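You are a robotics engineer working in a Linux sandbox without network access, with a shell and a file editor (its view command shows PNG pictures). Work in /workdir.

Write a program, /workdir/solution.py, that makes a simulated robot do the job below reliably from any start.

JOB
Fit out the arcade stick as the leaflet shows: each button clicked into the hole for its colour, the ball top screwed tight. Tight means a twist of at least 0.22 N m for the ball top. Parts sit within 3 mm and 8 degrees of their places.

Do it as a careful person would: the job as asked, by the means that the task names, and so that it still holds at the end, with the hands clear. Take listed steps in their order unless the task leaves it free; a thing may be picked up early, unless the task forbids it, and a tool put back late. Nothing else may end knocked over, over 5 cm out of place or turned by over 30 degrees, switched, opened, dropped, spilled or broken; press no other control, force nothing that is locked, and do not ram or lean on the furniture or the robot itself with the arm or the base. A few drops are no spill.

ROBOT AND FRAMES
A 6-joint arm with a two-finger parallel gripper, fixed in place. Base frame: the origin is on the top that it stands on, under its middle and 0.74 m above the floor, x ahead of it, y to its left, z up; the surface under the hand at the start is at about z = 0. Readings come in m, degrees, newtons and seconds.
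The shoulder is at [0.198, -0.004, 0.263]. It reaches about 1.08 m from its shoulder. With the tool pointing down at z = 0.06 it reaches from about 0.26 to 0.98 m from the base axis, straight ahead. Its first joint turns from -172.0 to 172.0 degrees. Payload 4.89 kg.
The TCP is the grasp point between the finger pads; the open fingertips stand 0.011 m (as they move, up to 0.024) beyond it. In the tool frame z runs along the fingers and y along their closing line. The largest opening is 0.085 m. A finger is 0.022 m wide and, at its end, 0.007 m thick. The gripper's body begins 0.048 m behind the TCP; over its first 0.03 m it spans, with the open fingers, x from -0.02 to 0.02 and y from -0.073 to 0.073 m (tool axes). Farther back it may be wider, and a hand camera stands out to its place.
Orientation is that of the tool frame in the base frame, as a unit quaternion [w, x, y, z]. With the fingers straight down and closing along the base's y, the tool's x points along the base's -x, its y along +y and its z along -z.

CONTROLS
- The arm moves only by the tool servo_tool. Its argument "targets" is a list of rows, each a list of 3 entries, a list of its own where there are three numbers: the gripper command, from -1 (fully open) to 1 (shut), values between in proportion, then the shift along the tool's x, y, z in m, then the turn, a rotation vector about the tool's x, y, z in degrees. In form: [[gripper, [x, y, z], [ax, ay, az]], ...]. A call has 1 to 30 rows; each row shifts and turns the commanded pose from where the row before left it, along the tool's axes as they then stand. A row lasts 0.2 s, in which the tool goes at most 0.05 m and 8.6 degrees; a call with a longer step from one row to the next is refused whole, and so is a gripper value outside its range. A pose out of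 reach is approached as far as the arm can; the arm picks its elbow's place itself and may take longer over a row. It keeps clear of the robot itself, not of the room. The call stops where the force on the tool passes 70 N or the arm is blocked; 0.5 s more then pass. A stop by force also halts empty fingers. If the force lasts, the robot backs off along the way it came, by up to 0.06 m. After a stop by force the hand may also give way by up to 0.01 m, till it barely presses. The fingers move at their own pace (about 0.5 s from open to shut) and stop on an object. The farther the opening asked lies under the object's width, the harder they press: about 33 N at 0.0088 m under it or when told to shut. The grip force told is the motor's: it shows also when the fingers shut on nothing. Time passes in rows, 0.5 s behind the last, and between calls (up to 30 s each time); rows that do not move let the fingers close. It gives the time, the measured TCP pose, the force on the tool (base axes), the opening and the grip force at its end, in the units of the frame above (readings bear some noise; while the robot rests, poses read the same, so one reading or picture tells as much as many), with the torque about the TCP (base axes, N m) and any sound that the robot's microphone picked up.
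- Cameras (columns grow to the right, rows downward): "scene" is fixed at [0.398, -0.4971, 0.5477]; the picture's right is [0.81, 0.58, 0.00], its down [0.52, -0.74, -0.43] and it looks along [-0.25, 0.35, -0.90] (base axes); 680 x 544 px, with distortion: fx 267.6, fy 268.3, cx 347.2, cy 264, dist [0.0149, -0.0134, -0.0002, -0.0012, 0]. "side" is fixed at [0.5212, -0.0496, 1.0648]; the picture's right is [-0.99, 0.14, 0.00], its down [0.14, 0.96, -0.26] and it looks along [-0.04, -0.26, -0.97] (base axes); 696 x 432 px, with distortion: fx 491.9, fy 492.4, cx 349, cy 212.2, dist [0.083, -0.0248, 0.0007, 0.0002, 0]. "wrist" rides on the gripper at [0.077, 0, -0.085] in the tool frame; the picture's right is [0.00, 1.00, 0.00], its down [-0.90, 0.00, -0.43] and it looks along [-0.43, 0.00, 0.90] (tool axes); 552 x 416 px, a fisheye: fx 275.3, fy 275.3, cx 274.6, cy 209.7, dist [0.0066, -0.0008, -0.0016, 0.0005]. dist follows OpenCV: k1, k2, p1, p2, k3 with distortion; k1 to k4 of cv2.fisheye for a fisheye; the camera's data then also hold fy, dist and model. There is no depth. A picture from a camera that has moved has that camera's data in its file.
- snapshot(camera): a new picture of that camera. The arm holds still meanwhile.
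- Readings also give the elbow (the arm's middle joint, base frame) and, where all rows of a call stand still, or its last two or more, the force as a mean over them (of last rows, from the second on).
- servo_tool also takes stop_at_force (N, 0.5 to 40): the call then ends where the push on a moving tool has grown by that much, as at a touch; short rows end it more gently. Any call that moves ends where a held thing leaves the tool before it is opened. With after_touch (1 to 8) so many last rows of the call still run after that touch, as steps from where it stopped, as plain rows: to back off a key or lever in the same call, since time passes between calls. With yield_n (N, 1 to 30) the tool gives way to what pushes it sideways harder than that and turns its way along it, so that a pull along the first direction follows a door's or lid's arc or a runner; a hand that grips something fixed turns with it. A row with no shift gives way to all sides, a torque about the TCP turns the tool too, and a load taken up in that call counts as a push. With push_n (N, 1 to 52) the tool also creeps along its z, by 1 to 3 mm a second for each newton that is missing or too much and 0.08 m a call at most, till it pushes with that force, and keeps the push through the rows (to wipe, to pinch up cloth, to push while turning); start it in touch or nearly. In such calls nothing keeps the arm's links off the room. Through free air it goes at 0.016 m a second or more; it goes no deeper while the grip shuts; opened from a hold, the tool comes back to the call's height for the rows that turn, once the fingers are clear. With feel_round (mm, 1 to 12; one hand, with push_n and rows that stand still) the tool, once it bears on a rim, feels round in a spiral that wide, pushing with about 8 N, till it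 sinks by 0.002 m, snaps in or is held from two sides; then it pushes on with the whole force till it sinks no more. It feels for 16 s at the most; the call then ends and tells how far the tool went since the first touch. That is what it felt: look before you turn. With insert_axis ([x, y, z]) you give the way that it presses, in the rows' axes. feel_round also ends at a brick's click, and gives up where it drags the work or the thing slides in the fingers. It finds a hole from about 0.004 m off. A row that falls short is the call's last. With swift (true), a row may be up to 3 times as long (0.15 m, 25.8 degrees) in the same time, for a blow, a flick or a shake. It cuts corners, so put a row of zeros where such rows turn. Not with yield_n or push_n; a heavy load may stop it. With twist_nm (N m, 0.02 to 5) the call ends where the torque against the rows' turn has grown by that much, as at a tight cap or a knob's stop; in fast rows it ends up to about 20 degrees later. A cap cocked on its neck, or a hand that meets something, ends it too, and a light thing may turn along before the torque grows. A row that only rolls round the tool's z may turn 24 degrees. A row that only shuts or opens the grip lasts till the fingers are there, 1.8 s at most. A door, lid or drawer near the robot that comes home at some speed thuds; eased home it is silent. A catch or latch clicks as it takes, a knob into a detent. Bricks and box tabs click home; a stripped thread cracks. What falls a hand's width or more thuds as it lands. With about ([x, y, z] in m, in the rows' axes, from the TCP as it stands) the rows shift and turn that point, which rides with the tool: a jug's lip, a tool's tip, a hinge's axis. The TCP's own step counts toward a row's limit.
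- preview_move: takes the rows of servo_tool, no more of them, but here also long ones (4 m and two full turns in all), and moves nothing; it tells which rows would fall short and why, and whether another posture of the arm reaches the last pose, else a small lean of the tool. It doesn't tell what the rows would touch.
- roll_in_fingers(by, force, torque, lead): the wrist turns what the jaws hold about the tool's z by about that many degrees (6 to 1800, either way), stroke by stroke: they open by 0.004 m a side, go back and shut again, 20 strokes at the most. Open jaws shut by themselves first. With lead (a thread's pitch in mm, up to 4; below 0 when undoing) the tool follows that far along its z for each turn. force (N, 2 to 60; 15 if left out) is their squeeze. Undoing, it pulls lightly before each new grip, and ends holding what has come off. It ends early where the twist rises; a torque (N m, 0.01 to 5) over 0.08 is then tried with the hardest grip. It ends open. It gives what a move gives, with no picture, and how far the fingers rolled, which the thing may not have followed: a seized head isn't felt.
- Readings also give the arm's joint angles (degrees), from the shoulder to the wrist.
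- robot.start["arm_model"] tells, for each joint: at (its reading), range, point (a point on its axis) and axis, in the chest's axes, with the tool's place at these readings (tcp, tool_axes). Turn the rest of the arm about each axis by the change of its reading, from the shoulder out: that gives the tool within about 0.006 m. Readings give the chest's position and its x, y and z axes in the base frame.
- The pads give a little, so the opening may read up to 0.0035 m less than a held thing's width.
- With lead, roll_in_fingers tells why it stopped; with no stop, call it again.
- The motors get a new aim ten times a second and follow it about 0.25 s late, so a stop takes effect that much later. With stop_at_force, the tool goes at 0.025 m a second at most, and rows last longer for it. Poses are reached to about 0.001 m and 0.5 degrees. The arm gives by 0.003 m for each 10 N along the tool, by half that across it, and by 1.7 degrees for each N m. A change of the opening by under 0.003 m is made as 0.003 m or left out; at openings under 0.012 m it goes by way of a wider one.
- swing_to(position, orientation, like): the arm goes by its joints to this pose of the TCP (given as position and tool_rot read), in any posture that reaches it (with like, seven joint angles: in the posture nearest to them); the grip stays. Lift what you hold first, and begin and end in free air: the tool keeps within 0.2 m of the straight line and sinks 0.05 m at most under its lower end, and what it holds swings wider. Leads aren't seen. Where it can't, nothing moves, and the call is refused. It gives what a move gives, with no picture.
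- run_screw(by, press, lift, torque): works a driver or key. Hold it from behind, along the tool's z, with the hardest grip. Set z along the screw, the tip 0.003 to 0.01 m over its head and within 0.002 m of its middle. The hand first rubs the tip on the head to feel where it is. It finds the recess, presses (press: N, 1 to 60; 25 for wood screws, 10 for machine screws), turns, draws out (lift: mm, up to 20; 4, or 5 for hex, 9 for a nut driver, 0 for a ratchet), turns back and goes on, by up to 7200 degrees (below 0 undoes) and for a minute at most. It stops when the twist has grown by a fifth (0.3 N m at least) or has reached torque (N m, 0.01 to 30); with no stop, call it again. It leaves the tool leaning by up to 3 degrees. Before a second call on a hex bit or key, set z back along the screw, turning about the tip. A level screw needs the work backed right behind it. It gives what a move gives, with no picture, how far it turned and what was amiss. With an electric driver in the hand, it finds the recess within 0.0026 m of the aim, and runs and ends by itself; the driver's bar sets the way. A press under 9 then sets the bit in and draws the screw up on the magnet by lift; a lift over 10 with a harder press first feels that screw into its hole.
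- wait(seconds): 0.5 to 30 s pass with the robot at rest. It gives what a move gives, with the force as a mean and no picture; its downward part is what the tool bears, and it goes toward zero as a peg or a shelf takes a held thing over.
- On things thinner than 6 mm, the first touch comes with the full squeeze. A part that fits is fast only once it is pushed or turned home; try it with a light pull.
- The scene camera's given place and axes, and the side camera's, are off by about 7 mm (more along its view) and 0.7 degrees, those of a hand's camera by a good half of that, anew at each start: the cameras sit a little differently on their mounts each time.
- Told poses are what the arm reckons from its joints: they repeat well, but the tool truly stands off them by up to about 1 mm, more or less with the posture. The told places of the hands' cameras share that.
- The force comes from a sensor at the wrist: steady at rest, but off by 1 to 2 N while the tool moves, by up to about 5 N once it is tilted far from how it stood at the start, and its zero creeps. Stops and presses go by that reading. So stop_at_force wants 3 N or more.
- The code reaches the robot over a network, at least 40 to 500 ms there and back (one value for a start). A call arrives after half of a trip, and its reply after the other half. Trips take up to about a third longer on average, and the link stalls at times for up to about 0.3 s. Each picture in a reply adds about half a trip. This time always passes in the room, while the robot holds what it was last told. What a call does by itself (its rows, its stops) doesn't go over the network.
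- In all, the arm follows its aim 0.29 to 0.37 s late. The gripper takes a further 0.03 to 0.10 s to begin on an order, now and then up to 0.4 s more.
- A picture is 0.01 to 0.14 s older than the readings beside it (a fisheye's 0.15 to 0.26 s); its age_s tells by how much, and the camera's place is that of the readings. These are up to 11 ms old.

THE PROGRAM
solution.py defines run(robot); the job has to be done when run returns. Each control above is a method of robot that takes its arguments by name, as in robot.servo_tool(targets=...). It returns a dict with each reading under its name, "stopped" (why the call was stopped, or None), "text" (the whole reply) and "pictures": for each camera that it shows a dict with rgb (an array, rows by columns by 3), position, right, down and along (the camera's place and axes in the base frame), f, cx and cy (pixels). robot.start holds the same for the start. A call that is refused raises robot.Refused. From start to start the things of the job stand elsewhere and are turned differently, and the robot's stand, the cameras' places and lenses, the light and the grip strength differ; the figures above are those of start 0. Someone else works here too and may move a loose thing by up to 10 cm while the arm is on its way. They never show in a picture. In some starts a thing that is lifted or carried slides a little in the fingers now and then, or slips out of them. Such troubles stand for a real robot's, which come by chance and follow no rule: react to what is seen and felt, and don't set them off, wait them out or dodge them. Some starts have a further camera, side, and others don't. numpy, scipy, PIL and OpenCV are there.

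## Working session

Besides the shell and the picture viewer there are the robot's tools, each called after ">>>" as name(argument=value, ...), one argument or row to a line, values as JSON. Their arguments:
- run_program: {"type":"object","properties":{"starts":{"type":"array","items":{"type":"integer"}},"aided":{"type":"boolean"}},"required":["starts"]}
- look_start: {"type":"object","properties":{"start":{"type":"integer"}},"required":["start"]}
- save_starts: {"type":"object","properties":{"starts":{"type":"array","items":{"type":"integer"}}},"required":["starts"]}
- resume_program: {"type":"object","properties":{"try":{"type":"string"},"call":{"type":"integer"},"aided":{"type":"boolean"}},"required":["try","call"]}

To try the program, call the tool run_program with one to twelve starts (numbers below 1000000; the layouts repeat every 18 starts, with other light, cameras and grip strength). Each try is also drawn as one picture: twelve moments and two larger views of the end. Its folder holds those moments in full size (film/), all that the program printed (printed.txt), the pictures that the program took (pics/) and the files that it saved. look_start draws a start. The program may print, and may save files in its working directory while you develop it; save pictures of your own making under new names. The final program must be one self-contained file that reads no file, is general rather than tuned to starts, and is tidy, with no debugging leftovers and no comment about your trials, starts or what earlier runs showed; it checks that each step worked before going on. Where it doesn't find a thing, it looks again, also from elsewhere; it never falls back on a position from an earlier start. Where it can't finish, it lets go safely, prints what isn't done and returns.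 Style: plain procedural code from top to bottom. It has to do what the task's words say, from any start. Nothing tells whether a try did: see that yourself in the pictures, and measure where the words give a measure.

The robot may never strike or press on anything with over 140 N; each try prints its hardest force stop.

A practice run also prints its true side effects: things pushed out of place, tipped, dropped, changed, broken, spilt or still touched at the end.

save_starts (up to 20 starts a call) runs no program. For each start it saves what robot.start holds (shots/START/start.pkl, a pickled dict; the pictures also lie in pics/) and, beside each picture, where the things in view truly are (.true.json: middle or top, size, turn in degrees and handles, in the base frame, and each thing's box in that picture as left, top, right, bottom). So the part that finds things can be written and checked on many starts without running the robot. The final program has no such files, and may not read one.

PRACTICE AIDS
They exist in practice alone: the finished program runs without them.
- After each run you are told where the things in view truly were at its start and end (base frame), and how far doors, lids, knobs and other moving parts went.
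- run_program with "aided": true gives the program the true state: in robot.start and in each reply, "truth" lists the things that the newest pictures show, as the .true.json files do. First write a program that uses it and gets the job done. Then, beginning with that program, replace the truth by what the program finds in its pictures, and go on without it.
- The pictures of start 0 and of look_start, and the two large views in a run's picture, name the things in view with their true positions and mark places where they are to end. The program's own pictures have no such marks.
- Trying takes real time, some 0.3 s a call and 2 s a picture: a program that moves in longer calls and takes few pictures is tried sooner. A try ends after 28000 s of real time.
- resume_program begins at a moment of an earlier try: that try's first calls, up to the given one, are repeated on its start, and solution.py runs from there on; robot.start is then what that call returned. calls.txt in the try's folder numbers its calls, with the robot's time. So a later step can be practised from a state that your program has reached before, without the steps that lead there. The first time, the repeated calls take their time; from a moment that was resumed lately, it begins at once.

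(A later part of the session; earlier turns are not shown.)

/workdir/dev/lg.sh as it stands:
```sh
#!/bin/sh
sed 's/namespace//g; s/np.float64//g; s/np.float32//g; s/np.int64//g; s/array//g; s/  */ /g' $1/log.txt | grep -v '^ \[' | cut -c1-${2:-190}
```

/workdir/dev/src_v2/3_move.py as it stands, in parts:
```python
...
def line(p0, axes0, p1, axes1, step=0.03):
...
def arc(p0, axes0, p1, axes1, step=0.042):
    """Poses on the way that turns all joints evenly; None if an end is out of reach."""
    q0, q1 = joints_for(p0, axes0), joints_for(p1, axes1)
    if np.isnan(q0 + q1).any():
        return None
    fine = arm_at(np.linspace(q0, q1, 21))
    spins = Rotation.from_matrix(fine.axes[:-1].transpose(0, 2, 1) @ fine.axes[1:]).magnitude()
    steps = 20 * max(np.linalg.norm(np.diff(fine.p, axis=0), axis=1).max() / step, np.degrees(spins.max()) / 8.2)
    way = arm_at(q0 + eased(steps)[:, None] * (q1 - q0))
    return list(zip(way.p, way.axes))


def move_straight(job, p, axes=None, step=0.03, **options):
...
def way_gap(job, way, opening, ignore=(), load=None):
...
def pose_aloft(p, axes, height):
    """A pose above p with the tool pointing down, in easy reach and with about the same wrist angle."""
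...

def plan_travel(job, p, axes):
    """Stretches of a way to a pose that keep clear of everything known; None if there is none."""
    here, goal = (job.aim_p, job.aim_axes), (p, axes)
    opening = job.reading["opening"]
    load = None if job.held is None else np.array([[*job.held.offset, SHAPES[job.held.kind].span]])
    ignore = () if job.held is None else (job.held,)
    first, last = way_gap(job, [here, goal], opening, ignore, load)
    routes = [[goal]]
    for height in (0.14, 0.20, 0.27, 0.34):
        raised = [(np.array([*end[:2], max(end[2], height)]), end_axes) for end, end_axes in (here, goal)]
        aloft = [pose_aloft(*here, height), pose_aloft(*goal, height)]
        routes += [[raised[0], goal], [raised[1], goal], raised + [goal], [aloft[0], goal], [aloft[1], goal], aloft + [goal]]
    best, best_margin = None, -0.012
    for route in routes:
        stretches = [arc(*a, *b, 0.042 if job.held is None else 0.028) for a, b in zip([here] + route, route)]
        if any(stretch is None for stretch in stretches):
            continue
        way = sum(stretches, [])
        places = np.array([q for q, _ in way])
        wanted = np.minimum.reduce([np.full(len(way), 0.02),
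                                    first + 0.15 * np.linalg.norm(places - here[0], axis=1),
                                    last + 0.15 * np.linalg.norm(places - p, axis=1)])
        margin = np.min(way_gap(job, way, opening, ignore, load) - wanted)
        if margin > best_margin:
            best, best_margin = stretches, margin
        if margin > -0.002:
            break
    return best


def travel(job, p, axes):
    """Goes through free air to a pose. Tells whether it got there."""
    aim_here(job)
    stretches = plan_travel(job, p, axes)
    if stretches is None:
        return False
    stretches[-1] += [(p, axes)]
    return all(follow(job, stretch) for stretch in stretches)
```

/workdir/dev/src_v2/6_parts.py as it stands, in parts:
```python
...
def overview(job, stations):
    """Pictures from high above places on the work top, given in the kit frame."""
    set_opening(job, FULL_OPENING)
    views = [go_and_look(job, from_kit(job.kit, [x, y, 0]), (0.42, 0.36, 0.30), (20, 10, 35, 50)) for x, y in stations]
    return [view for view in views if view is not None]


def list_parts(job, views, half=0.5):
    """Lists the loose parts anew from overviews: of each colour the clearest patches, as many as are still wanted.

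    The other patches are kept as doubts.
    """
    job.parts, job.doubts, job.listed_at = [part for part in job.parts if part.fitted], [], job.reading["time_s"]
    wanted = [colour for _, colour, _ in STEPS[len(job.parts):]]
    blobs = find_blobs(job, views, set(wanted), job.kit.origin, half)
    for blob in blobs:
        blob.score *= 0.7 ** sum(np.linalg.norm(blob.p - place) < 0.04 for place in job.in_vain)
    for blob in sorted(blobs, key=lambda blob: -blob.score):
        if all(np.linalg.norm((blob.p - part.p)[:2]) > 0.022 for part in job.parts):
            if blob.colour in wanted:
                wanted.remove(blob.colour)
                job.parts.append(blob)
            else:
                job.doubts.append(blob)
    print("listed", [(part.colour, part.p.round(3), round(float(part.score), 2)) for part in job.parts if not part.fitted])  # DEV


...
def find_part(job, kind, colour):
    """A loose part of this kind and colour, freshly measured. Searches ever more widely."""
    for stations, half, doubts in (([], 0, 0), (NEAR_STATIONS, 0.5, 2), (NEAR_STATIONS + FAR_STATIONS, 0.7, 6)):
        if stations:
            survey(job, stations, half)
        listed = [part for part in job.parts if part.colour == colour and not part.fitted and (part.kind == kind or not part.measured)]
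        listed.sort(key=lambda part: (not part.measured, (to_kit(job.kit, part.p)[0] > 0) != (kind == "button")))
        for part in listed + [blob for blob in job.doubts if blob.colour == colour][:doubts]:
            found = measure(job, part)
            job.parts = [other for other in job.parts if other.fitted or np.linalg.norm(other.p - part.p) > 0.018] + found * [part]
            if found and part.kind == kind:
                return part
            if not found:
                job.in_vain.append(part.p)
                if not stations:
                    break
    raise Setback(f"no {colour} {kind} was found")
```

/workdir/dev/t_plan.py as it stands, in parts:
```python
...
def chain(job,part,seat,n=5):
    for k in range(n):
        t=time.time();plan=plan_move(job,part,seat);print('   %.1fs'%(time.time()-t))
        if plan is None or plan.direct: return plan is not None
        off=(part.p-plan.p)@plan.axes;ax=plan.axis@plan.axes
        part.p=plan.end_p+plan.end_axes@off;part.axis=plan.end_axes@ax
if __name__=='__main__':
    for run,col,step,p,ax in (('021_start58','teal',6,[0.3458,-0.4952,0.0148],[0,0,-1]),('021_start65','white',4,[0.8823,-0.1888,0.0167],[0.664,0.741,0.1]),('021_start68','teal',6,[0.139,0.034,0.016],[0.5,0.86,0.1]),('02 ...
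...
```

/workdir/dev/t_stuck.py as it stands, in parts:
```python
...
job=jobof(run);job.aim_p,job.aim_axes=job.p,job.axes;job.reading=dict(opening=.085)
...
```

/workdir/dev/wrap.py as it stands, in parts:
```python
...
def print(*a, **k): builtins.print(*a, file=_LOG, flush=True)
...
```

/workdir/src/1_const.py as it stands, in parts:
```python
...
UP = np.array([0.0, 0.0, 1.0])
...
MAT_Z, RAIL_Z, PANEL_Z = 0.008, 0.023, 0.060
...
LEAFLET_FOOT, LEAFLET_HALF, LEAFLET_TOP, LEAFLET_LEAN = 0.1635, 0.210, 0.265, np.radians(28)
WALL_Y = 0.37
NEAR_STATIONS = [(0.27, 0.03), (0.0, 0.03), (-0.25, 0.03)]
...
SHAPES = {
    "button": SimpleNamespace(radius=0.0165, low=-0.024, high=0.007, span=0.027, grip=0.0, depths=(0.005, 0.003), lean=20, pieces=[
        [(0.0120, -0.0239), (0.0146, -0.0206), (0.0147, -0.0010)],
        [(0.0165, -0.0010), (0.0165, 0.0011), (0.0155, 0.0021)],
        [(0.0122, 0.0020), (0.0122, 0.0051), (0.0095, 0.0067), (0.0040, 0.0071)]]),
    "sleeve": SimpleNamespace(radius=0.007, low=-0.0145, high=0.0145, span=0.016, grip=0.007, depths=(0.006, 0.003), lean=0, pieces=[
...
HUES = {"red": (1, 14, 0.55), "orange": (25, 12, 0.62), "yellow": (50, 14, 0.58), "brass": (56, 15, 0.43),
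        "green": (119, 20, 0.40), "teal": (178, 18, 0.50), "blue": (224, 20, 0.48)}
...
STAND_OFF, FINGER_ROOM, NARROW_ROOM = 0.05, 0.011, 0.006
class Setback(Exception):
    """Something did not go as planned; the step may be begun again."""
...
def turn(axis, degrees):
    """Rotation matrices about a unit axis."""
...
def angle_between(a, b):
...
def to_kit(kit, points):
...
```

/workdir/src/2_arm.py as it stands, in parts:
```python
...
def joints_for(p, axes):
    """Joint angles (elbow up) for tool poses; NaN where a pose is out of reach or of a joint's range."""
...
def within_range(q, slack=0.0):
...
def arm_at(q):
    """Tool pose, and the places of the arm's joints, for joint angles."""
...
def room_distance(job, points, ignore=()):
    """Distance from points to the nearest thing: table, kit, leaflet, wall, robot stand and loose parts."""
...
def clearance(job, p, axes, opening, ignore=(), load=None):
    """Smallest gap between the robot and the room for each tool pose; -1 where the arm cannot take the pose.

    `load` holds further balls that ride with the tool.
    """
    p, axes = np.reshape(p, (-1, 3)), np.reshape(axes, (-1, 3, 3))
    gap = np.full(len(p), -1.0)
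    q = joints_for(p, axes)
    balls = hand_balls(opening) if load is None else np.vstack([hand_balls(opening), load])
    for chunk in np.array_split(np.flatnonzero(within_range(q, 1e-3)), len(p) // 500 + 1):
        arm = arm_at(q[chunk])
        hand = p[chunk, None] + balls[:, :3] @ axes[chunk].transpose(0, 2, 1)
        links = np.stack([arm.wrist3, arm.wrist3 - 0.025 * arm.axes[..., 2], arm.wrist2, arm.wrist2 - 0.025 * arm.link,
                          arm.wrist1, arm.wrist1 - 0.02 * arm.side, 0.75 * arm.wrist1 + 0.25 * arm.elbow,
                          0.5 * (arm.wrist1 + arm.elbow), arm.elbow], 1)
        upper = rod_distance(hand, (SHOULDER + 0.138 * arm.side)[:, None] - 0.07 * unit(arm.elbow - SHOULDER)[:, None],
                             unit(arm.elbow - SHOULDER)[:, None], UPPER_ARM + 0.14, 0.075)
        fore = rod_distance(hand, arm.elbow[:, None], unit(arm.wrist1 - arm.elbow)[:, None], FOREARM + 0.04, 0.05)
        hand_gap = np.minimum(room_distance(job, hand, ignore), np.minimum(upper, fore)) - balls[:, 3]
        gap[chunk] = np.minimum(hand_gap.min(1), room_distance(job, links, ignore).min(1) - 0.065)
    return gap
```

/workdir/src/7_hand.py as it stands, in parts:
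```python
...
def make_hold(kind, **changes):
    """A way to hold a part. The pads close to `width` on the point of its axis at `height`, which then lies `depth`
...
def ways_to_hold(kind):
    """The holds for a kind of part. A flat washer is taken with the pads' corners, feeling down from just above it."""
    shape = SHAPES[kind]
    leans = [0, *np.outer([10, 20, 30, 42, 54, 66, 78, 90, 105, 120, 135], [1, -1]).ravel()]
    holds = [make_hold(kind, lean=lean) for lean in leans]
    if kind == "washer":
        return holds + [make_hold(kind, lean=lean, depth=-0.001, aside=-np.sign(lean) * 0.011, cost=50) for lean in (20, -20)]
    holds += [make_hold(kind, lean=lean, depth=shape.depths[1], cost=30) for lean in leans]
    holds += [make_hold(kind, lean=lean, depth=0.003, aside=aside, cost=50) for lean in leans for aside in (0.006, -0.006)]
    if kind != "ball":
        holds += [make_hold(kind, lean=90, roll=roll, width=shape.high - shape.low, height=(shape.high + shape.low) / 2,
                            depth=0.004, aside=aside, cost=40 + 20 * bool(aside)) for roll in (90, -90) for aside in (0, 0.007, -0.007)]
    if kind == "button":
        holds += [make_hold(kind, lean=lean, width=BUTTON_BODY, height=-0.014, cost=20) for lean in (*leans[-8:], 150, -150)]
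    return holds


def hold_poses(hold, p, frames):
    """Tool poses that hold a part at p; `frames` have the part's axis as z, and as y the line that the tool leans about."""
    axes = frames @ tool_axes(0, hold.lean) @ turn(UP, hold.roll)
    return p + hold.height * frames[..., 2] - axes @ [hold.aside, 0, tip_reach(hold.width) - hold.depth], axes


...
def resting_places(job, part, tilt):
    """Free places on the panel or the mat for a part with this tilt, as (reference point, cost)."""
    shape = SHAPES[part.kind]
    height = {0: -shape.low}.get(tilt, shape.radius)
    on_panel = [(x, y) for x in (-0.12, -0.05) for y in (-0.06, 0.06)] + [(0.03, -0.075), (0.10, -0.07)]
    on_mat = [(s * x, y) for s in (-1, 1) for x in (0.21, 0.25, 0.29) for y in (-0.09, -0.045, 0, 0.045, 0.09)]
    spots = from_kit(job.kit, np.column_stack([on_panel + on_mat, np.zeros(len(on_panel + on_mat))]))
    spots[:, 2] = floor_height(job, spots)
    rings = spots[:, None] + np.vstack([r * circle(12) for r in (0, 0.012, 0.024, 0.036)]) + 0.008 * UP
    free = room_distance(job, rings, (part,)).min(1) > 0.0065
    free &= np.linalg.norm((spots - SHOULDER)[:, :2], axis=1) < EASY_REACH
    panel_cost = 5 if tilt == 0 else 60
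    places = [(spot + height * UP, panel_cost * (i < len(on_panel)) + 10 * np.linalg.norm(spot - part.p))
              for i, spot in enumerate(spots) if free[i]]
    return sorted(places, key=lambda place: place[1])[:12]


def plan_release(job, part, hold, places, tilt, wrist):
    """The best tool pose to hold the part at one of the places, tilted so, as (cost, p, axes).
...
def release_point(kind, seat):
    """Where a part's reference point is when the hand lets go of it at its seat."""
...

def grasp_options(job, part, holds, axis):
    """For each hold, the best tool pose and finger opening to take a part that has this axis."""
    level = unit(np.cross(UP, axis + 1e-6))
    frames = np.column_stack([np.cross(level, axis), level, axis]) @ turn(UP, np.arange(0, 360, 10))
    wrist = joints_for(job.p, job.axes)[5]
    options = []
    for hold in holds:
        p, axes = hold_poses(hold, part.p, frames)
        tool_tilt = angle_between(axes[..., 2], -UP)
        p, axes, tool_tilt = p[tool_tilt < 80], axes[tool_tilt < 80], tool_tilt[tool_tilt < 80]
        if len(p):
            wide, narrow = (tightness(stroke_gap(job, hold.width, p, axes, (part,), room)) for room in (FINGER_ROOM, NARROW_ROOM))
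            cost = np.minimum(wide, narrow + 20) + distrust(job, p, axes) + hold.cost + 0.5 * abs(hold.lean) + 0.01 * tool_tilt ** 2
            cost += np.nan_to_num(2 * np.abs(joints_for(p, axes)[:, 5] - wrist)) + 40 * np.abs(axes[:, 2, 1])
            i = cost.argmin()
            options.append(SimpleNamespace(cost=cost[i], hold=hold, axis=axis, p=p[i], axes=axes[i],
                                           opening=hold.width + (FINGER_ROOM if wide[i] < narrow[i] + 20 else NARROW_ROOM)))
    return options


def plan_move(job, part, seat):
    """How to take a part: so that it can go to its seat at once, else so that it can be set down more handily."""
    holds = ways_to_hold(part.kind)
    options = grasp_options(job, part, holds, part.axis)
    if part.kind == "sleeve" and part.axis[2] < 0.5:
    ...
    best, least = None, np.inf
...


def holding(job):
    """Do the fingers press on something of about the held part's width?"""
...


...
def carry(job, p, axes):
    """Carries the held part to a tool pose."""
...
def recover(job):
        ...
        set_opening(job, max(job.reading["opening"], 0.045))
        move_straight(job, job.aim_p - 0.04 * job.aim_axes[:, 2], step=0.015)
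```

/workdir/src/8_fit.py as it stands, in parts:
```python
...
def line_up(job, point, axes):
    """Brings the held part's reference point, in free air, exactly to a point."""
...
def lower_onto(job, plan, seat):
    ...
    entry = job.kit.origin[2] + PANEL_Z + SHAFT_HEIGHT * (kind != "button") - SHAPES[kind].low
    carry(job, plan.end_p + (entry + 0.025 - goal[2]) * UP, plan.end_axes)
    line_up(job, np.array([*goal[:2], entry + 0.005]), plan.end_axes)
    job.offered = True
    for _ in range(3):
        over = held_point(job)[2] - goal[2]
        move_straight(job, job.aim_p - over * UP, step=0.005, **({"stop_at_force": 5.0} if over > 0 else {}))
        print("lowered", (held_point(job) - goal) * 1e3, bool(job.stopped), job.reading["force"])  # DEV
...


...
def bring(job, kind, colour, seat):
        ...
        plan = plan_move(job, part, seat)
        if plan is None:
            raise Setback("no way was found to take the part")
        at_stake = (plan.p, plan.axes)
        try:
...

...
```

```bash
cd /workdir; python3 - <<'E'
def sub(f,a,b):
    s=open('src/'+f).read(); assert s.count(a)==1,(f,a,s.count(a))
    open('src/'+f,'w').write(s.replace(a,b))
def between(f,a,b,new):
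    s=open('src/'+f).read(); i=s.index(a); j=s.index(b,i) if b else len(s)
    open('src/'+f,'w').write(s[:i]+new+s[j:])
sub('1_const.py','WALL_Y = 0.37','WALL_Y = 0.385')
sub('2_arm.py','''    `load` holds further balls that ride with the tool.
''','''    `load` holds further balls that ride with the tool. The links are drawn generously, so their gaps count threefold.
''')
sub('2_arm.py','room_distance(job, links, ignore).min(1) - 0.065)','3 * (room_distance(job, links, ignore).min(1) - 0.065))')
between('3_move.py','def plan_travel','def travel(','''def stopovers(end, other):
    """A pose and poses by which it may be left or reached: higher up, farther back, or swung round toward the other end."""
    p, axes = end
    swung = arm_at(np.append(joints_for(*other)[0], joints_for(p, axes)[1:]))
    heights = (0.14, 0.20, 0.27, 0.34)
    poses = [(np.array([*p[:2], height]), axes) for height in heights if height > p[2]]
    poses += [pose_aloft(p, axes, height) for height in heights] + [(p - 0.1 * axes[:, 2], axes), (swung.p, swung.axes)]
    return [end] + [pose for pose in poses if within_range(joints_for(*pose), 0.1)]


def plan_travel(job, p, axes):
    """Stretches of a short way to a pose that keep clear of everything known; None if there is none."""
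    here, goal = (job.aim_p, job.aim_axes), (p, axes)
    opening = job.reading["opening"]
    load = None if job.held is None else np.array([[*job.held.offset, SHAPES[job.held.kind].span]])
    ignore = () if job.held is None else (job.held,)
    first, last = way_gap(job, [here, goal], opening, ignore, load)
    near, far = stopovers(here, goal), stopovers(goal, here)
    poses = near + far
    routes = [list(dict.fromkeys([0, i, j, len(near)])) for i in range(len(near)) for j in range(len(near), len(poses))]
    joints = np.array([joints_for(*pose) for pose in poses])
    routes.sort(key=lambda route: np.linalg.norm(np.diff(joints[route], axis=0), axis=1).sum() + 0.3 * len(route))
    stretches, margins = {}, {}
    best, best_margin = None, -0.014
    for route in routes:
        legs = list(zip(route, route[1:]))
        for leg in sorted(legs, key=lambda leg: leg not in margins):
            if leg not in margins:
                stretches[leg], margins[leg] = arc(*poses[leg[0]], *poses[leg[1]], 0.042 if job.held is None else 0.028), -np.inf
                if stretches[leg] is not None:
                    places = np.array([place for place, _ in stretches[leg]])
                    wanted = np.minimum(first + 0.15 * np.linalg.norm(places - here[0], axis=1), last + 0.15 * np.linalg.norm(places - p, axis=1))
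                    margins[leg] = np.min(way_gap(job, stretches[leg], opening, ignore, load) - np.minimum(wanted, 0.02))
            if margins[leg] <= best_margin:
                break
        else:
            best, best_margin = [stretches[leg] for leg in legs], min(margins[leg] for leg in legs)
        if best_margin > -0.002:
            break
    return best


''')
sub('6_parts.py','''    return [view for view in views if view is not None]
''','''    if not any(views):
        raise Setback("the way to look from above was not free")
    return [view for view in views if view is not None]
''')
sub('6_parts.py','''def list_parts(''','''def hides(part, blob):
    """May a patch be no more than a known part, seen in a neighbouring colour or by its gloss?"""
    hues = [HUES[colour][0] if colour in HUES else 360 for colour in (part.colour, blob.colour)]
    return np.linalg.norm((blob.p - part.p)[:2]) < 0.022 and (not part.fitted or abs(hues[0] - hues[1]) < 35)


def list_parts(''')
sub('6_parts.py','if all(np.linalg.norm((blob.p - part.p)[:2]) > 0.022 for part in job.parts):','if not any(hides(part, blob) for part in job.parts):')
sub('6_parts.py','''key=lambda part: (not part.measured, (to_kit''','''key=lambda part: (part.p[2] < PANEL_Z, not part.measured, (to_kit''')
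sub('6_parts.py','''"""A loose part of this kind and colour, freshly measured. Searches ever more widely."""''','''"""A loose part of this kind and colour, freshly measured; one that lies on the panel comes first. Searches ever more widely."""''')
# hand
sub('7_hand.py','''def hold_poses(''','''def rough_holds(kind):
    """Holds that take a roundish part as if it were a ball, only to move it into the open."""
    return [make_hold(kind, lean=lean, height=0, depth=0.007, aside=aside, cost=300 + 30 * bool(aside))
            for lean in range(-72, 73, 12) for aside in (0, 0.006, -0.006)]


def hold_poses(''')
sub('7_hand.py','''    panel_cost = 5 if tilt == 0 else 60
''','''    for i in np.flatnonzero(free & (tilt == 0)):
        poses = hold_poses(make_hold(part.kind), spots[i] + height * UP, turn(UP, np.arange(0, 360, 30)))
        free[i] = clearance(job, *poses, 2 * shape.radius + FINGER_ROOM, (part,)).max() > 0.005 or part.kind == "washer"
    panel_cost = 5 if tilt == 0 else 60
''')
sub('7_hand.py','''"""Free places on the panel or the mat for a part with this tilt, as (reference point, cost)."""''','''"""Free places on the panel or the mat for a part with this tilt, as (reference point, cost).

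    A part that stands has to be in reach of the upright hand there.
    """''')
sub('7_hand.py','''def grasp_options(job, part, holds, axis):
    """For each hold, the best tool pose and finger opening to take a part that has this axis."""''','''def grasp_options(job, part, holds, point, axis):
    """For each hold, the best tool pose and finger opening to take a part as if it had this reference point and axis."""''')
sub('7_hand.py','p, axes = hold_poses(hold, part.p, frames)','p, axes = hold_poses(hold, point, frames)')
between('7_hand.py','def plan_move','def holding','''def best_plan(job, part, options, seat):
    """The grasp and the release that go best together: at the seat, if one is given and the hold allows it, else at a resting place."""
    lying = {"button": 84, "sleeve": 90, "washer": 0, "ball": 90}[part.kind]
    goals = [(extra, resting_places(job, part, tilt), tilt, False) for extra, tilt in ((60, 0), (250, lying))]
    best = SimpleNamespace(cost=np.inf)
    for grasp in sorted(options, key=lambda option: option.cost):
        fits_at_once = seat is not None and abs(grasp.hold.lean) <= SHAPES[part.kind].lean
        for extra, places, tilt, direct in ([(0, [(release_point(part.kind, seat), 0)], 0, True)] if fits_at_once else []) + goals:
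            if grasp.cost + extra < best.cost and abs(grasp.hold.lean) - tilt < 80:
                more, end_p, end_axes = plan_release(job, part, grasp.hold, places, tilt, joints_for(grasp.p, grasp.axes)[5])
                if grasp.cost + extra + more < best.cost:
                    best = SimpleNamespace(**{**vars(grasp), "cost": grasp.cost + extra + more}, direct=direct, end_p=end_p, end_axes=end_axes)
    return best


def plan_move(job, part, seat):
    """How to take a part: so that it can go to its seat at once, else so that it can be set down more handily."""
    shape, holds = SHAPES[part.kind], ways_to_hold(part.kind)
    options = grasp_options(job, part, holds, part.p, part.axis)
    if part.kind == "sleeve" and part.axis[2] < 0.5:
        options += grasp_options(job, part, holds, part.p, -part.axis)
    plan = best_plan(job, part, options, seat)
    if plan.cost > 400 and part.kind in ("button", "ball"):
        middle = part.p + (part.kind == "button") * (shape.low + shape.high) / 2 * part.axis
        rough = best_plan(job, part, grasp_options(job, part, rough_holds(part.kind), middle, UP), None)
        plan = rough if rough.cost < plan.cost else plan
    print("plan", part.kind, part.colour, np.round(plan.cost), np.isfinite(plan.cost) and (np.array(list(vars(plan.hold).values())), plan.direct, "open", round(plan.opening - plan.hold.width, 3), "tilt", angle_between(plan.axes[:, 2], -UP).round(), to_kit(job.kit, plan.end_p), angle_between(plan.end_axes[:, 2], -UP).round()))  # DEV
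    if plan.cost == np.inf:
        raise Setback("no way was found to take the part")
    return plan


''')
sub('7_hand.py','''        move_straight(job, job.aim_p - 0.04 * job.aim_axes[:, 2], step=0.015)
''','''        if job.kit is not None and clearance(job, job.p, job.axes, job.reading["opening"])[0] < 0.02:
            move_straight(job, job.aim_p - 0.04 * job.aim_axes[:, 2], step=0.015)
''')
sub('8_fit.py','''        if plan is None:
            raise Setback("no way was found to take the part")
''','')
sub('8_fit.py','''    carry(job, plan.end_p + (entry + 0.025 - goal[2]) * UP, plan.end_axes)
    line_up(job, np.array([*goal[:2], entry + 0.005]), plan.end_axes)
    job.offered = True
''','''    job.offered = True
    carry(job, plan.end_p + (entry + 0.025 - goal[2]) * UP, plan.end_axes)
    line_up(job, np.array([*goal[:2], entry + 0.005]), plan.end_axes)
''')
E
python3 - <<'E'
s=open('/workdir/dev/t_plan.py').read()
s=s.replace("t=time.time();plan=plan_move(job,part,seat);print('   %.1fs'%(time.time()-t))\n        if plan is None or plan.direct: return plan is not None","t=time.time()\n        try: plan=plan_move(job,part,seat)\n        except Setback: return False\n        print('   %.1fs'%(time.time()-t))\n        if plan.direct: return True")
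s=s.replace("ax=plan.axis@plan.axes","ax=(plan.axis if plan.hold.cost<300 else part.axis)@plan.axes")
open('/workdir/dev/t_plan.py','w').write(s)
E
cd dev; cat t_mc.py; ./py t_stuck.py | sed -n '/----/q;p' | tail -14; ./py t_carry.py | grep -v "^\[" | cut -c1-60
```

```text
from t_plan import *
import multiprocessing as mp, builtins
G['print']=lambda *a,**k:None
def one(seed):
    rng=np.random.default_rng(seed)
    run=rng.choice(sorted(glob.glob('/workdir/runs/02[01]_*')))
    R=records(run);kind=rng.choice(['button','button','button','sleeve','washer','ball'])
    step={'button':rng.integers(8),'sleeve':8,'washer':9,'ball':10}[kind]
    idx=[i for i,r in enumerate(R) if i>10 and sum(q.fitted for q in r['parts'])==step and r['parts']]
    if not idx: return None
    job=jobof(run,idx[0]);sh=SHAPES[kind];col=STEPS[step][1]
    cands=[q for q in job.parts if not q.fitted and q.colour==col];
    if not cands: return None
    old=min(cands,key=lambda q:-to_kit(job.kit,q.p)[0]*(1 if kind=='button' else -1))
    job.parts=[q for q in job.parts if q is not old];seat=from_kit(job.kit,STEPS[step][2])
    for _ in range(200):
        t=rng.random();xy=old.p*t+seat*(1-t)+rng.normal(size=3)*0.04
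        a=rng.random()*2*np.pi;h=np.array([np.cos(a),np.sin(a),0]);fl=float(floor_height(job,xy))
        mode=rng.choice(3)
        if kind=='button': ax,z=[(UP,0.024),(-UP,0.007),(unit(h+0.1*UP),0.0165)][mode]
        elif kind=='sleeve': ax,z=[(UP,0.0145),(h,0.007),(h,0.007)][mode]
        elif kind=='washer': ax,z=UP,0.002
        else: ax,z=(UP,0.0152) if mode==0 else (unit(h+rng.normal()*UP*0.7-0.3*UP),0.0175)
        p=np.array([xy[0],xy[1],fl+z])
        if room_distance(job,np.vstack(surface(kind,p,ax))).min()>-0.0006 and floor_height(job,p+0.008*circle(4)).std()<1e-6: break
    part=SimpleNamespace(kind=kind,colour=col,p=p,axis=ax,measured=True,fitted=False);job.parts.append(part)
    desc=(seed,run[-7:],kind,step,to_kit(job.kit,p).round(3),(ax@turn(UP,job.kit.heading)).round(2));seq=[]
    for k in range(5):
        plan=plan_move(job,part,seat)
        if plan is None: return desc,seq,False
        seq.append((int(plan.hold.lean),int(plan.hold.roll),round(plan.cost),round(angle_between(plan.axes[:,2],-UP))))
        if plan.direct: return desc,seq,True
        off=(part.p-plan.p)@plan.axes;ax=plan.axis@plan.axes
        part.p=plan.end_p+plan.end_axes@off;part.axis=plan.end_axes@ax
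    return desc,seq,False
if __name__=='__main__':
    with mp.Pool(os.cpu_count()) as P: res=[x for x in P.map(one,eval(sys.argv[1]),1) if x]
    for k in ('button','sleeve','washer','ball'):
        x=[r for r in res if r[0][2]==k];print(k,len(x),'fail',sum(not r[2] for r in x),'lens',np.bincount([len(r[1]) for r in x]))
    for r in res:
        if not r[2] or len(r[1])>3: print(*r[0],r[1],r[2])
0 [-124.  -47.  138.   86.   71.   75.] [0.0453]
0 [0.0566] 2
60 [0.051] 2
120 [0.0572] 2
180 [0.0699] 2
240 [0.073] 2
300 [0.067] 2
0.04 [-128.  -48.  132.   78.   71.   71.] [0.0558]
0 [0.0566] 2
60 [0.051] 2
120 [0.0572] 2
180 [0.0699] 2
240 [0.073] 2
300 [0.067] 2
plan button white 217.0 (array([  0.033,   0.   ,   0.005,  
3


plan button green 205.0 (array([ 0.033,  0.   ,  0.005,  0. 
2
```

```bash
cd /workdir; python3 - <<'E'
def sub(f,a,b):
    s=open(f).read(); assert s.count(a)==1,(f,a,s.count(a))
    open(f,'w').write(s.replace(a,b))
sub('src/3_move.py','''"""Poses on the way that turns all joints evenly; None if an end is out of reach."""''','''"""Poses on the way that turns all joints evenly; on the straight line if an end is out of their reach."""''')
sub('src/3_move.py','''    if np.isnan(q0 + q1).any():
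        return None
''','''    if np.isnan(q0 + q1).any():
        return line(p0, axes0, p1, axes1)
''')
sub('src/3_move.py','joints = np.array([joints_for(*pose) for pose in poses])','joints = np.nan_to_num([joints_for(*pose) for pose in poses])')
sub('src/3_move.py','''                stretches[leg], margins[leg] = arc(*poses[leg[0]], *poses[leg[1]], 0.042 if job.held is None else 0.028), -np.inf
                if stretches[leg] is not None:
                    places = np.array([place for place, _ in stretches[leg]])
                    wanted = np.minimum(first + 0.15 * np.linalg.norm(places - here[0], axis=1), last + 0.15 * np.linalg.norm(places - p, axis=1))
                    margins[leg] = np.min(way_gap(job, stretches[leg], opening, ignore, load) - np.minimum(wanted, 0.02))
''','''                stretches[leg] = arc(*poses[leg[0]], *poses[leg[1]], 0.042 if job.held is None else 0.028)
                places = np.array([place for place, _ in stretches[leg]])
                wanted = np.minimum(first + 0.15 * np.linalg.norm(places - here[0], axis=1), last + 0.15 * np.linalg.norm(places - p, axis=1))
                margins[leg] = np.min(way_gap(job, stretches[leg], opening, ignore, load) - np.minimum(wanted, 0.02))
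''')
sub('dev/t_mc.py','''        plan=plan_move(job,part,seat)
        if plan is None: return desc,seq,False
''','''        try: plan=plan_move(job,part,seat)
        except Setback: return desc,seq,False
        job.reading=dict(opening=plan.opening);job.aim_p,job.aim_axes=job.p,job.axes;job.held=None
        if plan_travel(job,plan.p-STAND_OFF*plan.axes[:,2],plan.axes) is None: seq.append('noway');job.failed.append((plan.p,plan.axes));continue
        job.held=part;part.offset=(part.p-plan.p)@plan.axes;job.reading=dict(opening=plan.hold.width)
        rises=[0.05*UP,-0.05*plan.axes[:,2]];gaps=[way_gap(job,line(plan.p,plan.axes,plan.p+rise,plan.axes,0.01)[2:],plan.hold.width,(part,)).min() for rise in rises]
        job.aim_p,job.aim_axes=plan.p+rises[np.minimum(gaps,0.004).argmax()],plan.axes
        if plan_travel(job,plan.end_p+(0.05 if plan.direct else 0.03)*UP,plan.end_axes) is None: seq.append('nocarry');job.failed.append((plan.end_p,plan.end_axes));continue
''')
sub('dev/t_mc.py','ax=plan.axis@plan.axes','ax=(plan.axis if plan.hold.cost<300 else part.axis)@plan.axes')
sub('dev/t_mc.py','rng.normal(size=3)*0.04','rng.normal(size=3)*rng.choice([0.04,0.04,0.12])')
sub('dev/t_mc.py',"if not r[2] or len(r[1])>3:","if not r[2] or len(r[1])>3 or any(isinstance(s,str) for s in r[1]):")
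E
cd dev; time OMP_NUM_THREADS=1 timeout 570 ./py t_mc.py "range(220)"
```

```text
button 87 fail 5 lens [ 1 45 13 14 10  4]
sleeve 36 fail 1 lens [ 1 14 16  5]
washer 33 fail 3 lens [ 3 30]
ball 45 fail 0 lens [ 0  5 16 21  3]
20 start70 button 2 [ 0.198 -0.003  0.015] [ 0.  0. -1.] [(12, 0, 381, 12), (-120, 0, 381, 60), (-54, 0, 141, 30), (0, 0, 0, 0)] True
30 start55 button 6 [0.178 0.012 0.015] [ 0.  0. -1.] [(12, 0, 376, 12), (-120, 0, 382, 60), (-54, 0, 145, 30), (0, 0, 21, 0)] True
34 start55 button 0 [0.098 0.095 0.067] [ 0.  0. -1.] [(0, 0, 363, 0), (0, 0, 361, 0), (0, 0, 361, 0), (0, 0, 361, 0), (0, 0, 361, 0)] False
36 start58 button 3 [0.3   0.126 0.015] [ 0.  0. -1.] [(0, 0, 361, 0), (135, 0, 391, 45), (54, 0, 132, 30), (0, 0, 0, 0)] True
40 start64 washer 9 [-0.174 -0.009  0.01 ] [0. 0. 1.] [] False
42 start55 washer 9 [-0.174  0.037  0.01 ] [0. 0. 1.] [] False
54 start61 button 2 [-0.017  0.046  0.067] [ 0.  0. -1.] [(0, 0, 362, 0), (0, 0, 360, 0), (0, 0, 360, 0), (0, 0, 360, 0), (0, 0, 360, 0)] False
58 start63 button 4 [0.317 0.07  0.015] [ 0.  0. -1.] [(0, 0, 362, 0), (-135, 0, 390, 45), (-42, 0, 128, 42), (0, 0, 0, 0)] True
68 start62 button 4 [ 0.249 -0.287  0.007] [ 0.  0. -1.] [(0, 0, 362, 0), (-120, 0, 386, 60), (-54, 0, 140, 30), (0, 0, 2, 0)] True
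71 start78 button 3 [ 0.176 -0.092  0.015] [ 0.  0. -1.] [(0, 0, 374, 0), (-120, 0, 383, 60), (-54, 0, 141, 30), (0, 0, 0, 0)] True
103 start63 button 0 [ 0.198 -0.002  0.015] [ 0.  0. -1.] [(0, 0, 479, 0), (0, 0, 360, 0), (0, 0, 360, 0), (0, 0, 360, 0), (0, 0, 360, 0)] False
104 start66 ball 10 [-0.112 -0.012  0.077] [ 0.08  0.89 -0.45] [(0, 0, 364, 0), (-90, 0, 359, 28), (-54, 0, 188, 36), (0, 0, 6, 0)] True
111 start62 button 5 [ 0.175 -0.097  0.015] [ 0.  0. -1.] [] False
124 start69 washer 9 [-0.369 -0.142  0.002] [0. 0. 1.] [] False
125 start62 ball 10 [-0.11  -0.007  0.078] [-0.16  0.69 -0.7 ] [(0, 0, 362, 0), (-105, 0, 372, 30), (-54, 0, 187, 36), (0, 0, 6, 0)] True
130 start67 button 2 [ 0.311 -0.005  0.015] [ 0.  0. -1.] [(0, 0, 361, 0), (135, 0, 395, 45), (42, 0, 129, 42), (0, 0, 0, 0)] True
152 start66 button 2 [0.046 0.06  0.067] [ 0.  0. -1.] [(0, 0, 363, 0), (-135, 0, 396, 45), (42, 0, 129, 42), (0, 0, 2, 0)] True
164 start64 button 0 [0.178 0.029 0.015] [ 0.  0. -1.] [(12, 0, 378, 12), (0, 0, 360, 0), (0, 0, 360, 0), (0, 0, 360, 0), (0, 0, 360, 0)] False
187 start64 button 4 [ 0.252 -0.062  0.015] [ 0.  0. -1.] [(0, 0, 363, 0), (135, 0, 392, 45), (54, 0, 134, 30), (0, 0, 3, 0)] True
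197 start70 ball 10 [-0.082  0.029  0.078] [-0.93  0.1  -0.35] [(0, 0, 364, 0), (-90, 0, 319, 21), (66, 0, 198, 24), (0, 0, 6, 0)] True
207 start55 button 2 [0.315 0.094 0.015] [ 0.  0. -1.] [(0, 0, 363, 0), (-120, 0, 383, 60), (-54, 0, 136, 30), (0, 0, 1, 0)] True
212 start54 sleeve 8 [-0.169  0.046  0.015] [0.84 0.54 0.  ] [] False
real	9m5.960s
user	18m0.377s
sys	0m2.926s
```

```bash
cd /workdir; python3 - <<'E'
def sub(f,a,b):
    s=open(f).read(); assert s.count(a)==1,(f,a,s.count(a))
    open(f,'w').write(s.replace(a,b))
sub('src/7_hand.py','if plan.cost > 400 and','if plan.cost > 600 and')
sub('src/7_hand.py','''        return holds + [make_hold(kind, lean=lean, depth=-0.001, aside=-np.sign(lean) * 0.011, cost=50) for lean in (20, -20)]''','''        return holds + [make_hold(kind, lean=lean, depth=-0.001, aside=-np.sign(lean) * aside, cost=cost)
                        for lean in (20, -20) for aside, cost in ((0.011, 50), (0.008, 300))]''')
E
dev/lg.sh runs/024_start100 200 | sed -n '/== washer/,/== ball/p' | grep -v "^SETB\|^$"; grep -c "0.038, -0.001, -0.001" runs/024_*/log.txt; grep -h "^plan washer" runs/024_*/log.txt | sed 's/np.float64//g; s/array//g; s/  */ /g' | grep -v ", 0.004," | cut -c1-100;  cd dev; OMP_NUM_THREADS=1 ./py t_mc.py "[20,34,40,42,54,103,104,111,124,164]"; cd ..; dev/build.sh dev/stress.py
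```

```text
== washer white 1147.2
measure white 2 ('washer', ([ 0.81 , -0.3058, 0.0206]), ([-0., 0., 1.]), ([0.85, 0.92, 0.37, 0.35]))
plan washer white 12.0 (([ 0.038, -0.001, 0.004, 0. , 0. , 0. , 0. ]), True, 'open', 0.011, 'tilt', (0.0), ([-0.085 , -0.0022, 0.0877]), (0.0))
before grasp [-0.2412 0.162 0.0032] 0.92
DROP washer 11 14 [-0.0932 -0.0005 0.143 ]
The white washer: test drop.
== washer white 1176.4
measure white 0 None
listed [('red', ([ 0.757, -0.341, 0.026]), 0.99), ('white', ([ 0.152, -0.693, 0.018]), 0.59)]
measure white 1 None
measure white 0 None
measure white 2 ('washer', ([ 0.6729, -0.3139, 0.0616]), ([0., 0., 1.]), ([0.78, 0.86, 0.37, 0.35]))
plan washer white 99.0 (([ 0.038, -0.001, -0.001, 0.011, -20. , 0. , 50. ]), True, 'open', 0.011, 'tilt', (20.0), ([-0.0839, -0.0041, 0.095 ]), (20.0))
before grasp [-0.0714 0.2396 -0.0085] 0.9
The white washer: the grip is not on the part.
== washer white 1262.8
measure white 0 None
listed [('red', ([ 0.757, -0.341, 0.026]), 0.99), ('white', ([ 0.72 , -0.316, 0.026]), 0.83)]
measure white 2 ('washer', ([ 0.7163, -0.3115, 0.0093]), ([-0., 0., 1.]), ([0.58, 0.78, 0.51, 0.35]))
plan washer white 105.0 (([ 0.038, -0.001, -0.001, -0.011, 20. , 0. , 50. ]), True, 'open', 0.011, 'tilt', (20.0), ([-0.0834, -0.0038, 0.095 ]), (20.0))
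before grasp [ 0.1642 -0.2416 0.009 ] 0.87
The white washer: the grip is not on the part.
== washer white 1313.4
measure white 2 ('washer', ([ 0.7162, -0.3135, 0.0101]), ([-0., -0., 1.]), ([0.84, 0.89, 0.44, 0.39]))
plan washer white 190.0 (([ 0.038, -0.001, -0.001, -0.011, 20. , 0. , 50. ]), True, 'open', 0.011, 'tilt', (20.0), ([-0.0834, -0.0038, 0.095 ]), (20.0))
before grasp [ 0.0517 -0.3523 -0.0178] 0.92
line up [-0.6718 -0.2313 0.1904]
line up [0.2432 0.269 0.1433]
lowered [0.0673 0.2548 0.0301] False [-0.7, -2.5, 0.0]
seat washer white [-0.1831 0.5383 1.5842] 0.78 0.57
== ball red 1368.2
runs/024_start100/log.txt:2
runs/024_start101/log.txt:0
runs/024_start102/log.txt:1
runs/024_start103/log.txt:0
runs/024_start104/log.txt:0
runs/024_start105/log.txt:0
runs/024_start106/log.txt:0
runs/024_start107/log.txt:0
plan washer white 99.0 (([ 0.038, -0.001, -0.001, 0.011, -20. , 0. , 50. ]), True, 'open', 0.011, 't
plan washer white 105.0 (([ 0.038, -0.001, -0.001, -0.011, 20. , 0. , 50. ]), True, 'open', 0.011, '
plan washer white 190.0 (([ 0.038, -0.001, -0.001, -0.011, 20. , 0. , 50. ]), True, 'open', 0.011, '
plan washer white 96.0 (([ 0.038, -0.001, -0.001, -0.011, 20. , 0. , 50. ]), True, 'open', 0.011, 't
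button 6 fail 1 lens [1 0 0 5]
sleeve 0 fail 0 lens []
washer 3 fail 2 lens [2 1]
ball 1 fail 0 lens [0 0 0 1]
42 start55 washer 9 [-0.174  0.037  0.01 ] [0. 0. 1.] [] False
111 start62 button 5 [ 0.175 -0.097  0.015] [ 0.  0. -1.] [] False
124 start69 washer 9 [-0.369 -0.142  0.002] [0. 0. 1.] [] False
1506 solution.py
```

```bash
cd /workdir; python3 - <<'E'
import re
for run in ('024_start100','024_start102'):
    L=open(f'runs/{run}/moves.txt').read().split('\n')
    for i,l in enumerate(L):
        if "'stop_at_force': 3.0" in l and re.search(r'op 0.04[12]',l):
            for m in L[i-2:i+10]: print(re.sub(r"servo_tool|stopped in|'stop_at_force'|\{\}|None",'',m)[:135])
            print()
E
ls dev/*wash* dev/snip* 2>/dev/null
```

```text
745  3  t 1248.7 [0.672, -0.3112, 0.0855] F [-0.4, -2.1, -0.4] T [0.3, 0.01, -0.04] op 0.0492 0.0  
746  1  t 1249.8 [0.6709, -0.3119, 0.0857] F [0.0, -2.6, 0.0] T [0.35, 0.05, -0.04] op 0.0424 0.0  
747  5 {: 3.0} t 1251.2 [0.6714, -0.3122, 0.0841] F [-0.3, -3.2, 0.8] T [0.37, 0.01, -0.03] op 0.0424 0.2  row 4: the force on the tool
748  5  t 1252.9 [0.6719, -0.3118, 0.0838] F [-0.5, -2.2, 4.4] T [0.39, 0.11, -0.07] op 0.0424 0.4  
749  1  t 1254.0 [0.6716, -0.3123, 0.0842] F [-3.3, -2.7, 6.2] T [0.19, 0.05, -0.09] op 0.038 1.9  
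750  2  t 1255.2 [0.6716, -0.3123, 0.0842] F [-3.2, -2.8, 5.9] T [0.21, 0.08, -0.08] op 0.038 2.0  
751  1  t 1256.4 [0.6718, -0.3122, 0.0848] F [-1.8, -4.2, 5.6] T [0.32, -0.13, -0.08] op 0.0365 20.9  
752  2  t 1257.5 [0.6719, -0.3119, 0.0848] F [-1.7, -4.0, 5.3] T [0.32, -0.13, -0.08] op 0.0365 20.2  
753  1  t 1258.5 [0.6716, -0.3117, 0.0855] F [0.7, -2.6, 2.1] T [0.32, -0.01, -0.03] op 0.0279 0.1  row 1: the held thing left the tool
754  2  t 1259.7 [0.6714, -0.3118, 0.0856] F [0.1, -2.3, 1.2] T [0.38, -0.01, -0.04] op 0.0279 0.1  
756  1  t 1260.9 [0.6714, -0.3118, 0.0856] F [-0.4, -2.7, -0.3] T [0.39, -0.01, -0.05] op 0.0452 0.1  
757  6  t 1262.8 [0.677, -0.324, 0.1226] F [-0.6, -2.2, -0.1] T [0.3, -0.01, -0.05] op 0.0452 0.1  

775  10 {: 4.0} t 1293.5 [0.714, -0.3114, 0.0344] F [0.5, -3.1, -0.4] T [0.43, 0.1, -0.16] op 0.0492 0.0  
776  1  t 1294.6 [0.714, -0.3115, 0.0342] F [1.0, -3.1, -0.3] T [0.43, 0.17, -0.15] op 0.042 0.1  
777  5 {: 3.0} t 1295.9 [0.7142, -0.3115, 0.0327] F [1.0, -3.4, 0.6] T [0.4, 0.15, -0.15] op 0.0424 0.5  row 4: the force on the tool c
778  5  t 1297.7 [0.7142, -0.3114, 0.0324] F [0.0, -2.4, 3.0] T [0.36, 0.15, -0.18] op 0.042 0.1  
779  1  t 1298.8 [0.7144, -0.312, 0.0327] F [2.0, -3.4, 3.6] T [0.25, 0.2, -0.12] op 0.0376 1.8  
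780  2  t 1300.0 [0.7143, -0.312, 0.0327] F [1.7, -3.4, 3.4] T [0.27, 0.17, -0.11] op 0.0376 1.1  
781  1  t 1301.8 [0.7152, -0.3113, 0.0351] F [0.8, -1.3, 3.8] T [0.39, 0.12, -0.14] op 0.03 0.8  row 1: the held thing left the tool; t
782  2  t 1302.9 [0.7152, -0.3114, 0.0353] F [0.3, -1.2, 4.1] T [0.38, 0.07, -0.14] op 0.03 0.5  
783  1  t 1308.7 [0.7154, -0.3117, 0.0356] F [-0.5, -2.4, 5.4] T [0.4, 0.09, -0.13] op 0.026 0.0  
784  2  t 1309.8 [0.7154, -0.3117, 0.0356] F [-0.2, -2.3, 5.2] T [0.38, 0.11, -0.13] op 0.026 0.0  
786  1  t 1311.5 [0.7154, -0.3117, 0.0356] F [1.1, -2.2, 0.1] T [0.3, 0.17, -0.11] op 0.0448 0.2  
787  6  t 1313.4 [0.7282, -0.3127, 0.0711] F [0.5, -3.3, -0.6] T [0.45, 0.12, -0.2] op 0.0448 0.0  

800  3  t 1337.7 [0.7139, -0.3134, 0.0347] F [1.0, -2.8, -0.1] T [0.4, 0.15, -0.11] op 0.0488 0.0  
801  1  t 1338.8 [0.714, -0.3133, 0.0347] F [0.7, -2.8, 0.2] T [0.41, 0.08, -0.13] op 0.042 0.1  
802  5 {: 3.0} t 1340.2 [0.7139, -0.3132, 0.032] F [0.3, -3.0, 1.2] T [0.4, 0.07, -0.14] op 0.042 0.1  row 4: the force on the tool cha
803  5  t 1342.0 [0.7139, -0.3132, 0.0316] F [-1.2, -2.5, 4.4] T [0.45, 0.1, -0.16] op 0.042 0.0  
804  1  t 1344.1 [0.7143, -0.313, 0.0324] F [-0.1, -2.8, 3.4] T [0.41, 0.02, -0.14] op 0.0372 4.2  row 1: the held thing left the tool;
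805  2  t 1344.7 [0.7144, -0.3131, 0.0327] F [-0.1, -2.5, 0.8] T [0.34, 0.03, -0.15] op 0.0369 0.1  row 2: the held thing left the tool
806  1  t 1346.5 [0.7145, -0.3132, 0.033] F [0.0, -2.9, 0.2] T [0.41, 0.05, -0.17] op 0.0365 15.6  
807  2  t 1347.7 [0.7145, -0.3132, 0.033] F [0.0, -2.5, 0.4] T [0.35, 0.06, -0.15] op 0.0365 15.9  
808  1  t 1348.8 [0.7145, -0.3132, 0.0331] F [0.2, -2.4, 0.1] T [0.32, 0.08, -0.14] op 0.0365 40.5  
809  2  t 1350.0 [0.7145, -0.3132, 0.0331] F [0.0, -2.6, 0.3] T [0.35, 0.06, -0.15] op 0.0365 40.8  
811  7  t 1352.3 [0.7144, -0.3127, 0.0826] F [0.5, -2.6, -1.1] T [0.4, 0.13, -0.14] op 0.0365 40.8  
812  5  t 1354.0 [0.7144, -0.3127, 0.14] F [0.6, -2.8, -0.8] T [0.43, 0.15, -0.15] op 0.0365 40.3  

755  3  t 1335.9 [0.7782, -0.2072, 0.0357] F [-0.7, -0.4, 0.1] T [0.11, -0.09, 0.03] op 0.0487 0.0  
756  1  t 1337.1 [0.7782, -0.2073, 0.0357] F [-0.7, -0.4, 0.5] T [0.1, -0.11, 0.03] op 0.042 0.0  
757  5 {: 3.0} t 1338.6 [0.7784, -0.2073, 0.0329] F [0.0, -0.6, 0.3] T [0.15, -0.06, -0.01] op 0.042 0.1  row 4: the force on the tool 
758  5  t 1340.4 [0.7784, -0.2075, 0.0322] F [-1.2, -0.8, 3.9] T [0.23, 0.02, 0.01] op 0.042 0.5  
759  1  t 1341.6 [0.7788, -0.2073, 0.0329] F [0.9, -0.9, 4.2] T [0.23, -0.07, -0.02] op 0.0363 0.8  
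760  2  t 1342.9 [0.7788, -0.2073, 0.0329] F [0.6, -0.8, 4.1] T [0.21, -0.1, -0.01] op 0.0363 0.1  
761  1  t 1344.3 [0.7787, -0.2072, 0.0332] F [0.4, -1.1, 4.8] T [0.23, -0.1, -0.01] op 0.0359 16.8  
762  2  t 1345.5 [0.7786, -0.2072, 0.0332] F [0.1, -1.3, 4.7] T [0.25, -0.13, -0.01] op 0.0359 16.7  
763  1  t 1347.2 [0.7789, -0.2072, 0.0332] F [-1.8, -0.9, 4.6] T [0.19, -0.08, -0.03] op 0.0359 24.3  
764  2  t 1348.4 [0.7789, -0.2072, 0.0332] F [-2.4, -0.8, 4.4] T [0.15, -0.15, -0.02] op 0.0359 24.0  
766  7  t 1350.9 [0.778, -0.2069, 0.0803] F [-0.7, -0.4, -0.6] T [0.06, -0.09, 0.0] op 0.0359 23.2  
767  7  t 1353.2 [0.7777, -0.2072, 0.2007] F [-0.7, -0.3, -1.1] T [0.05, -0.07, 0.01] op 0.0359 24.3  
```

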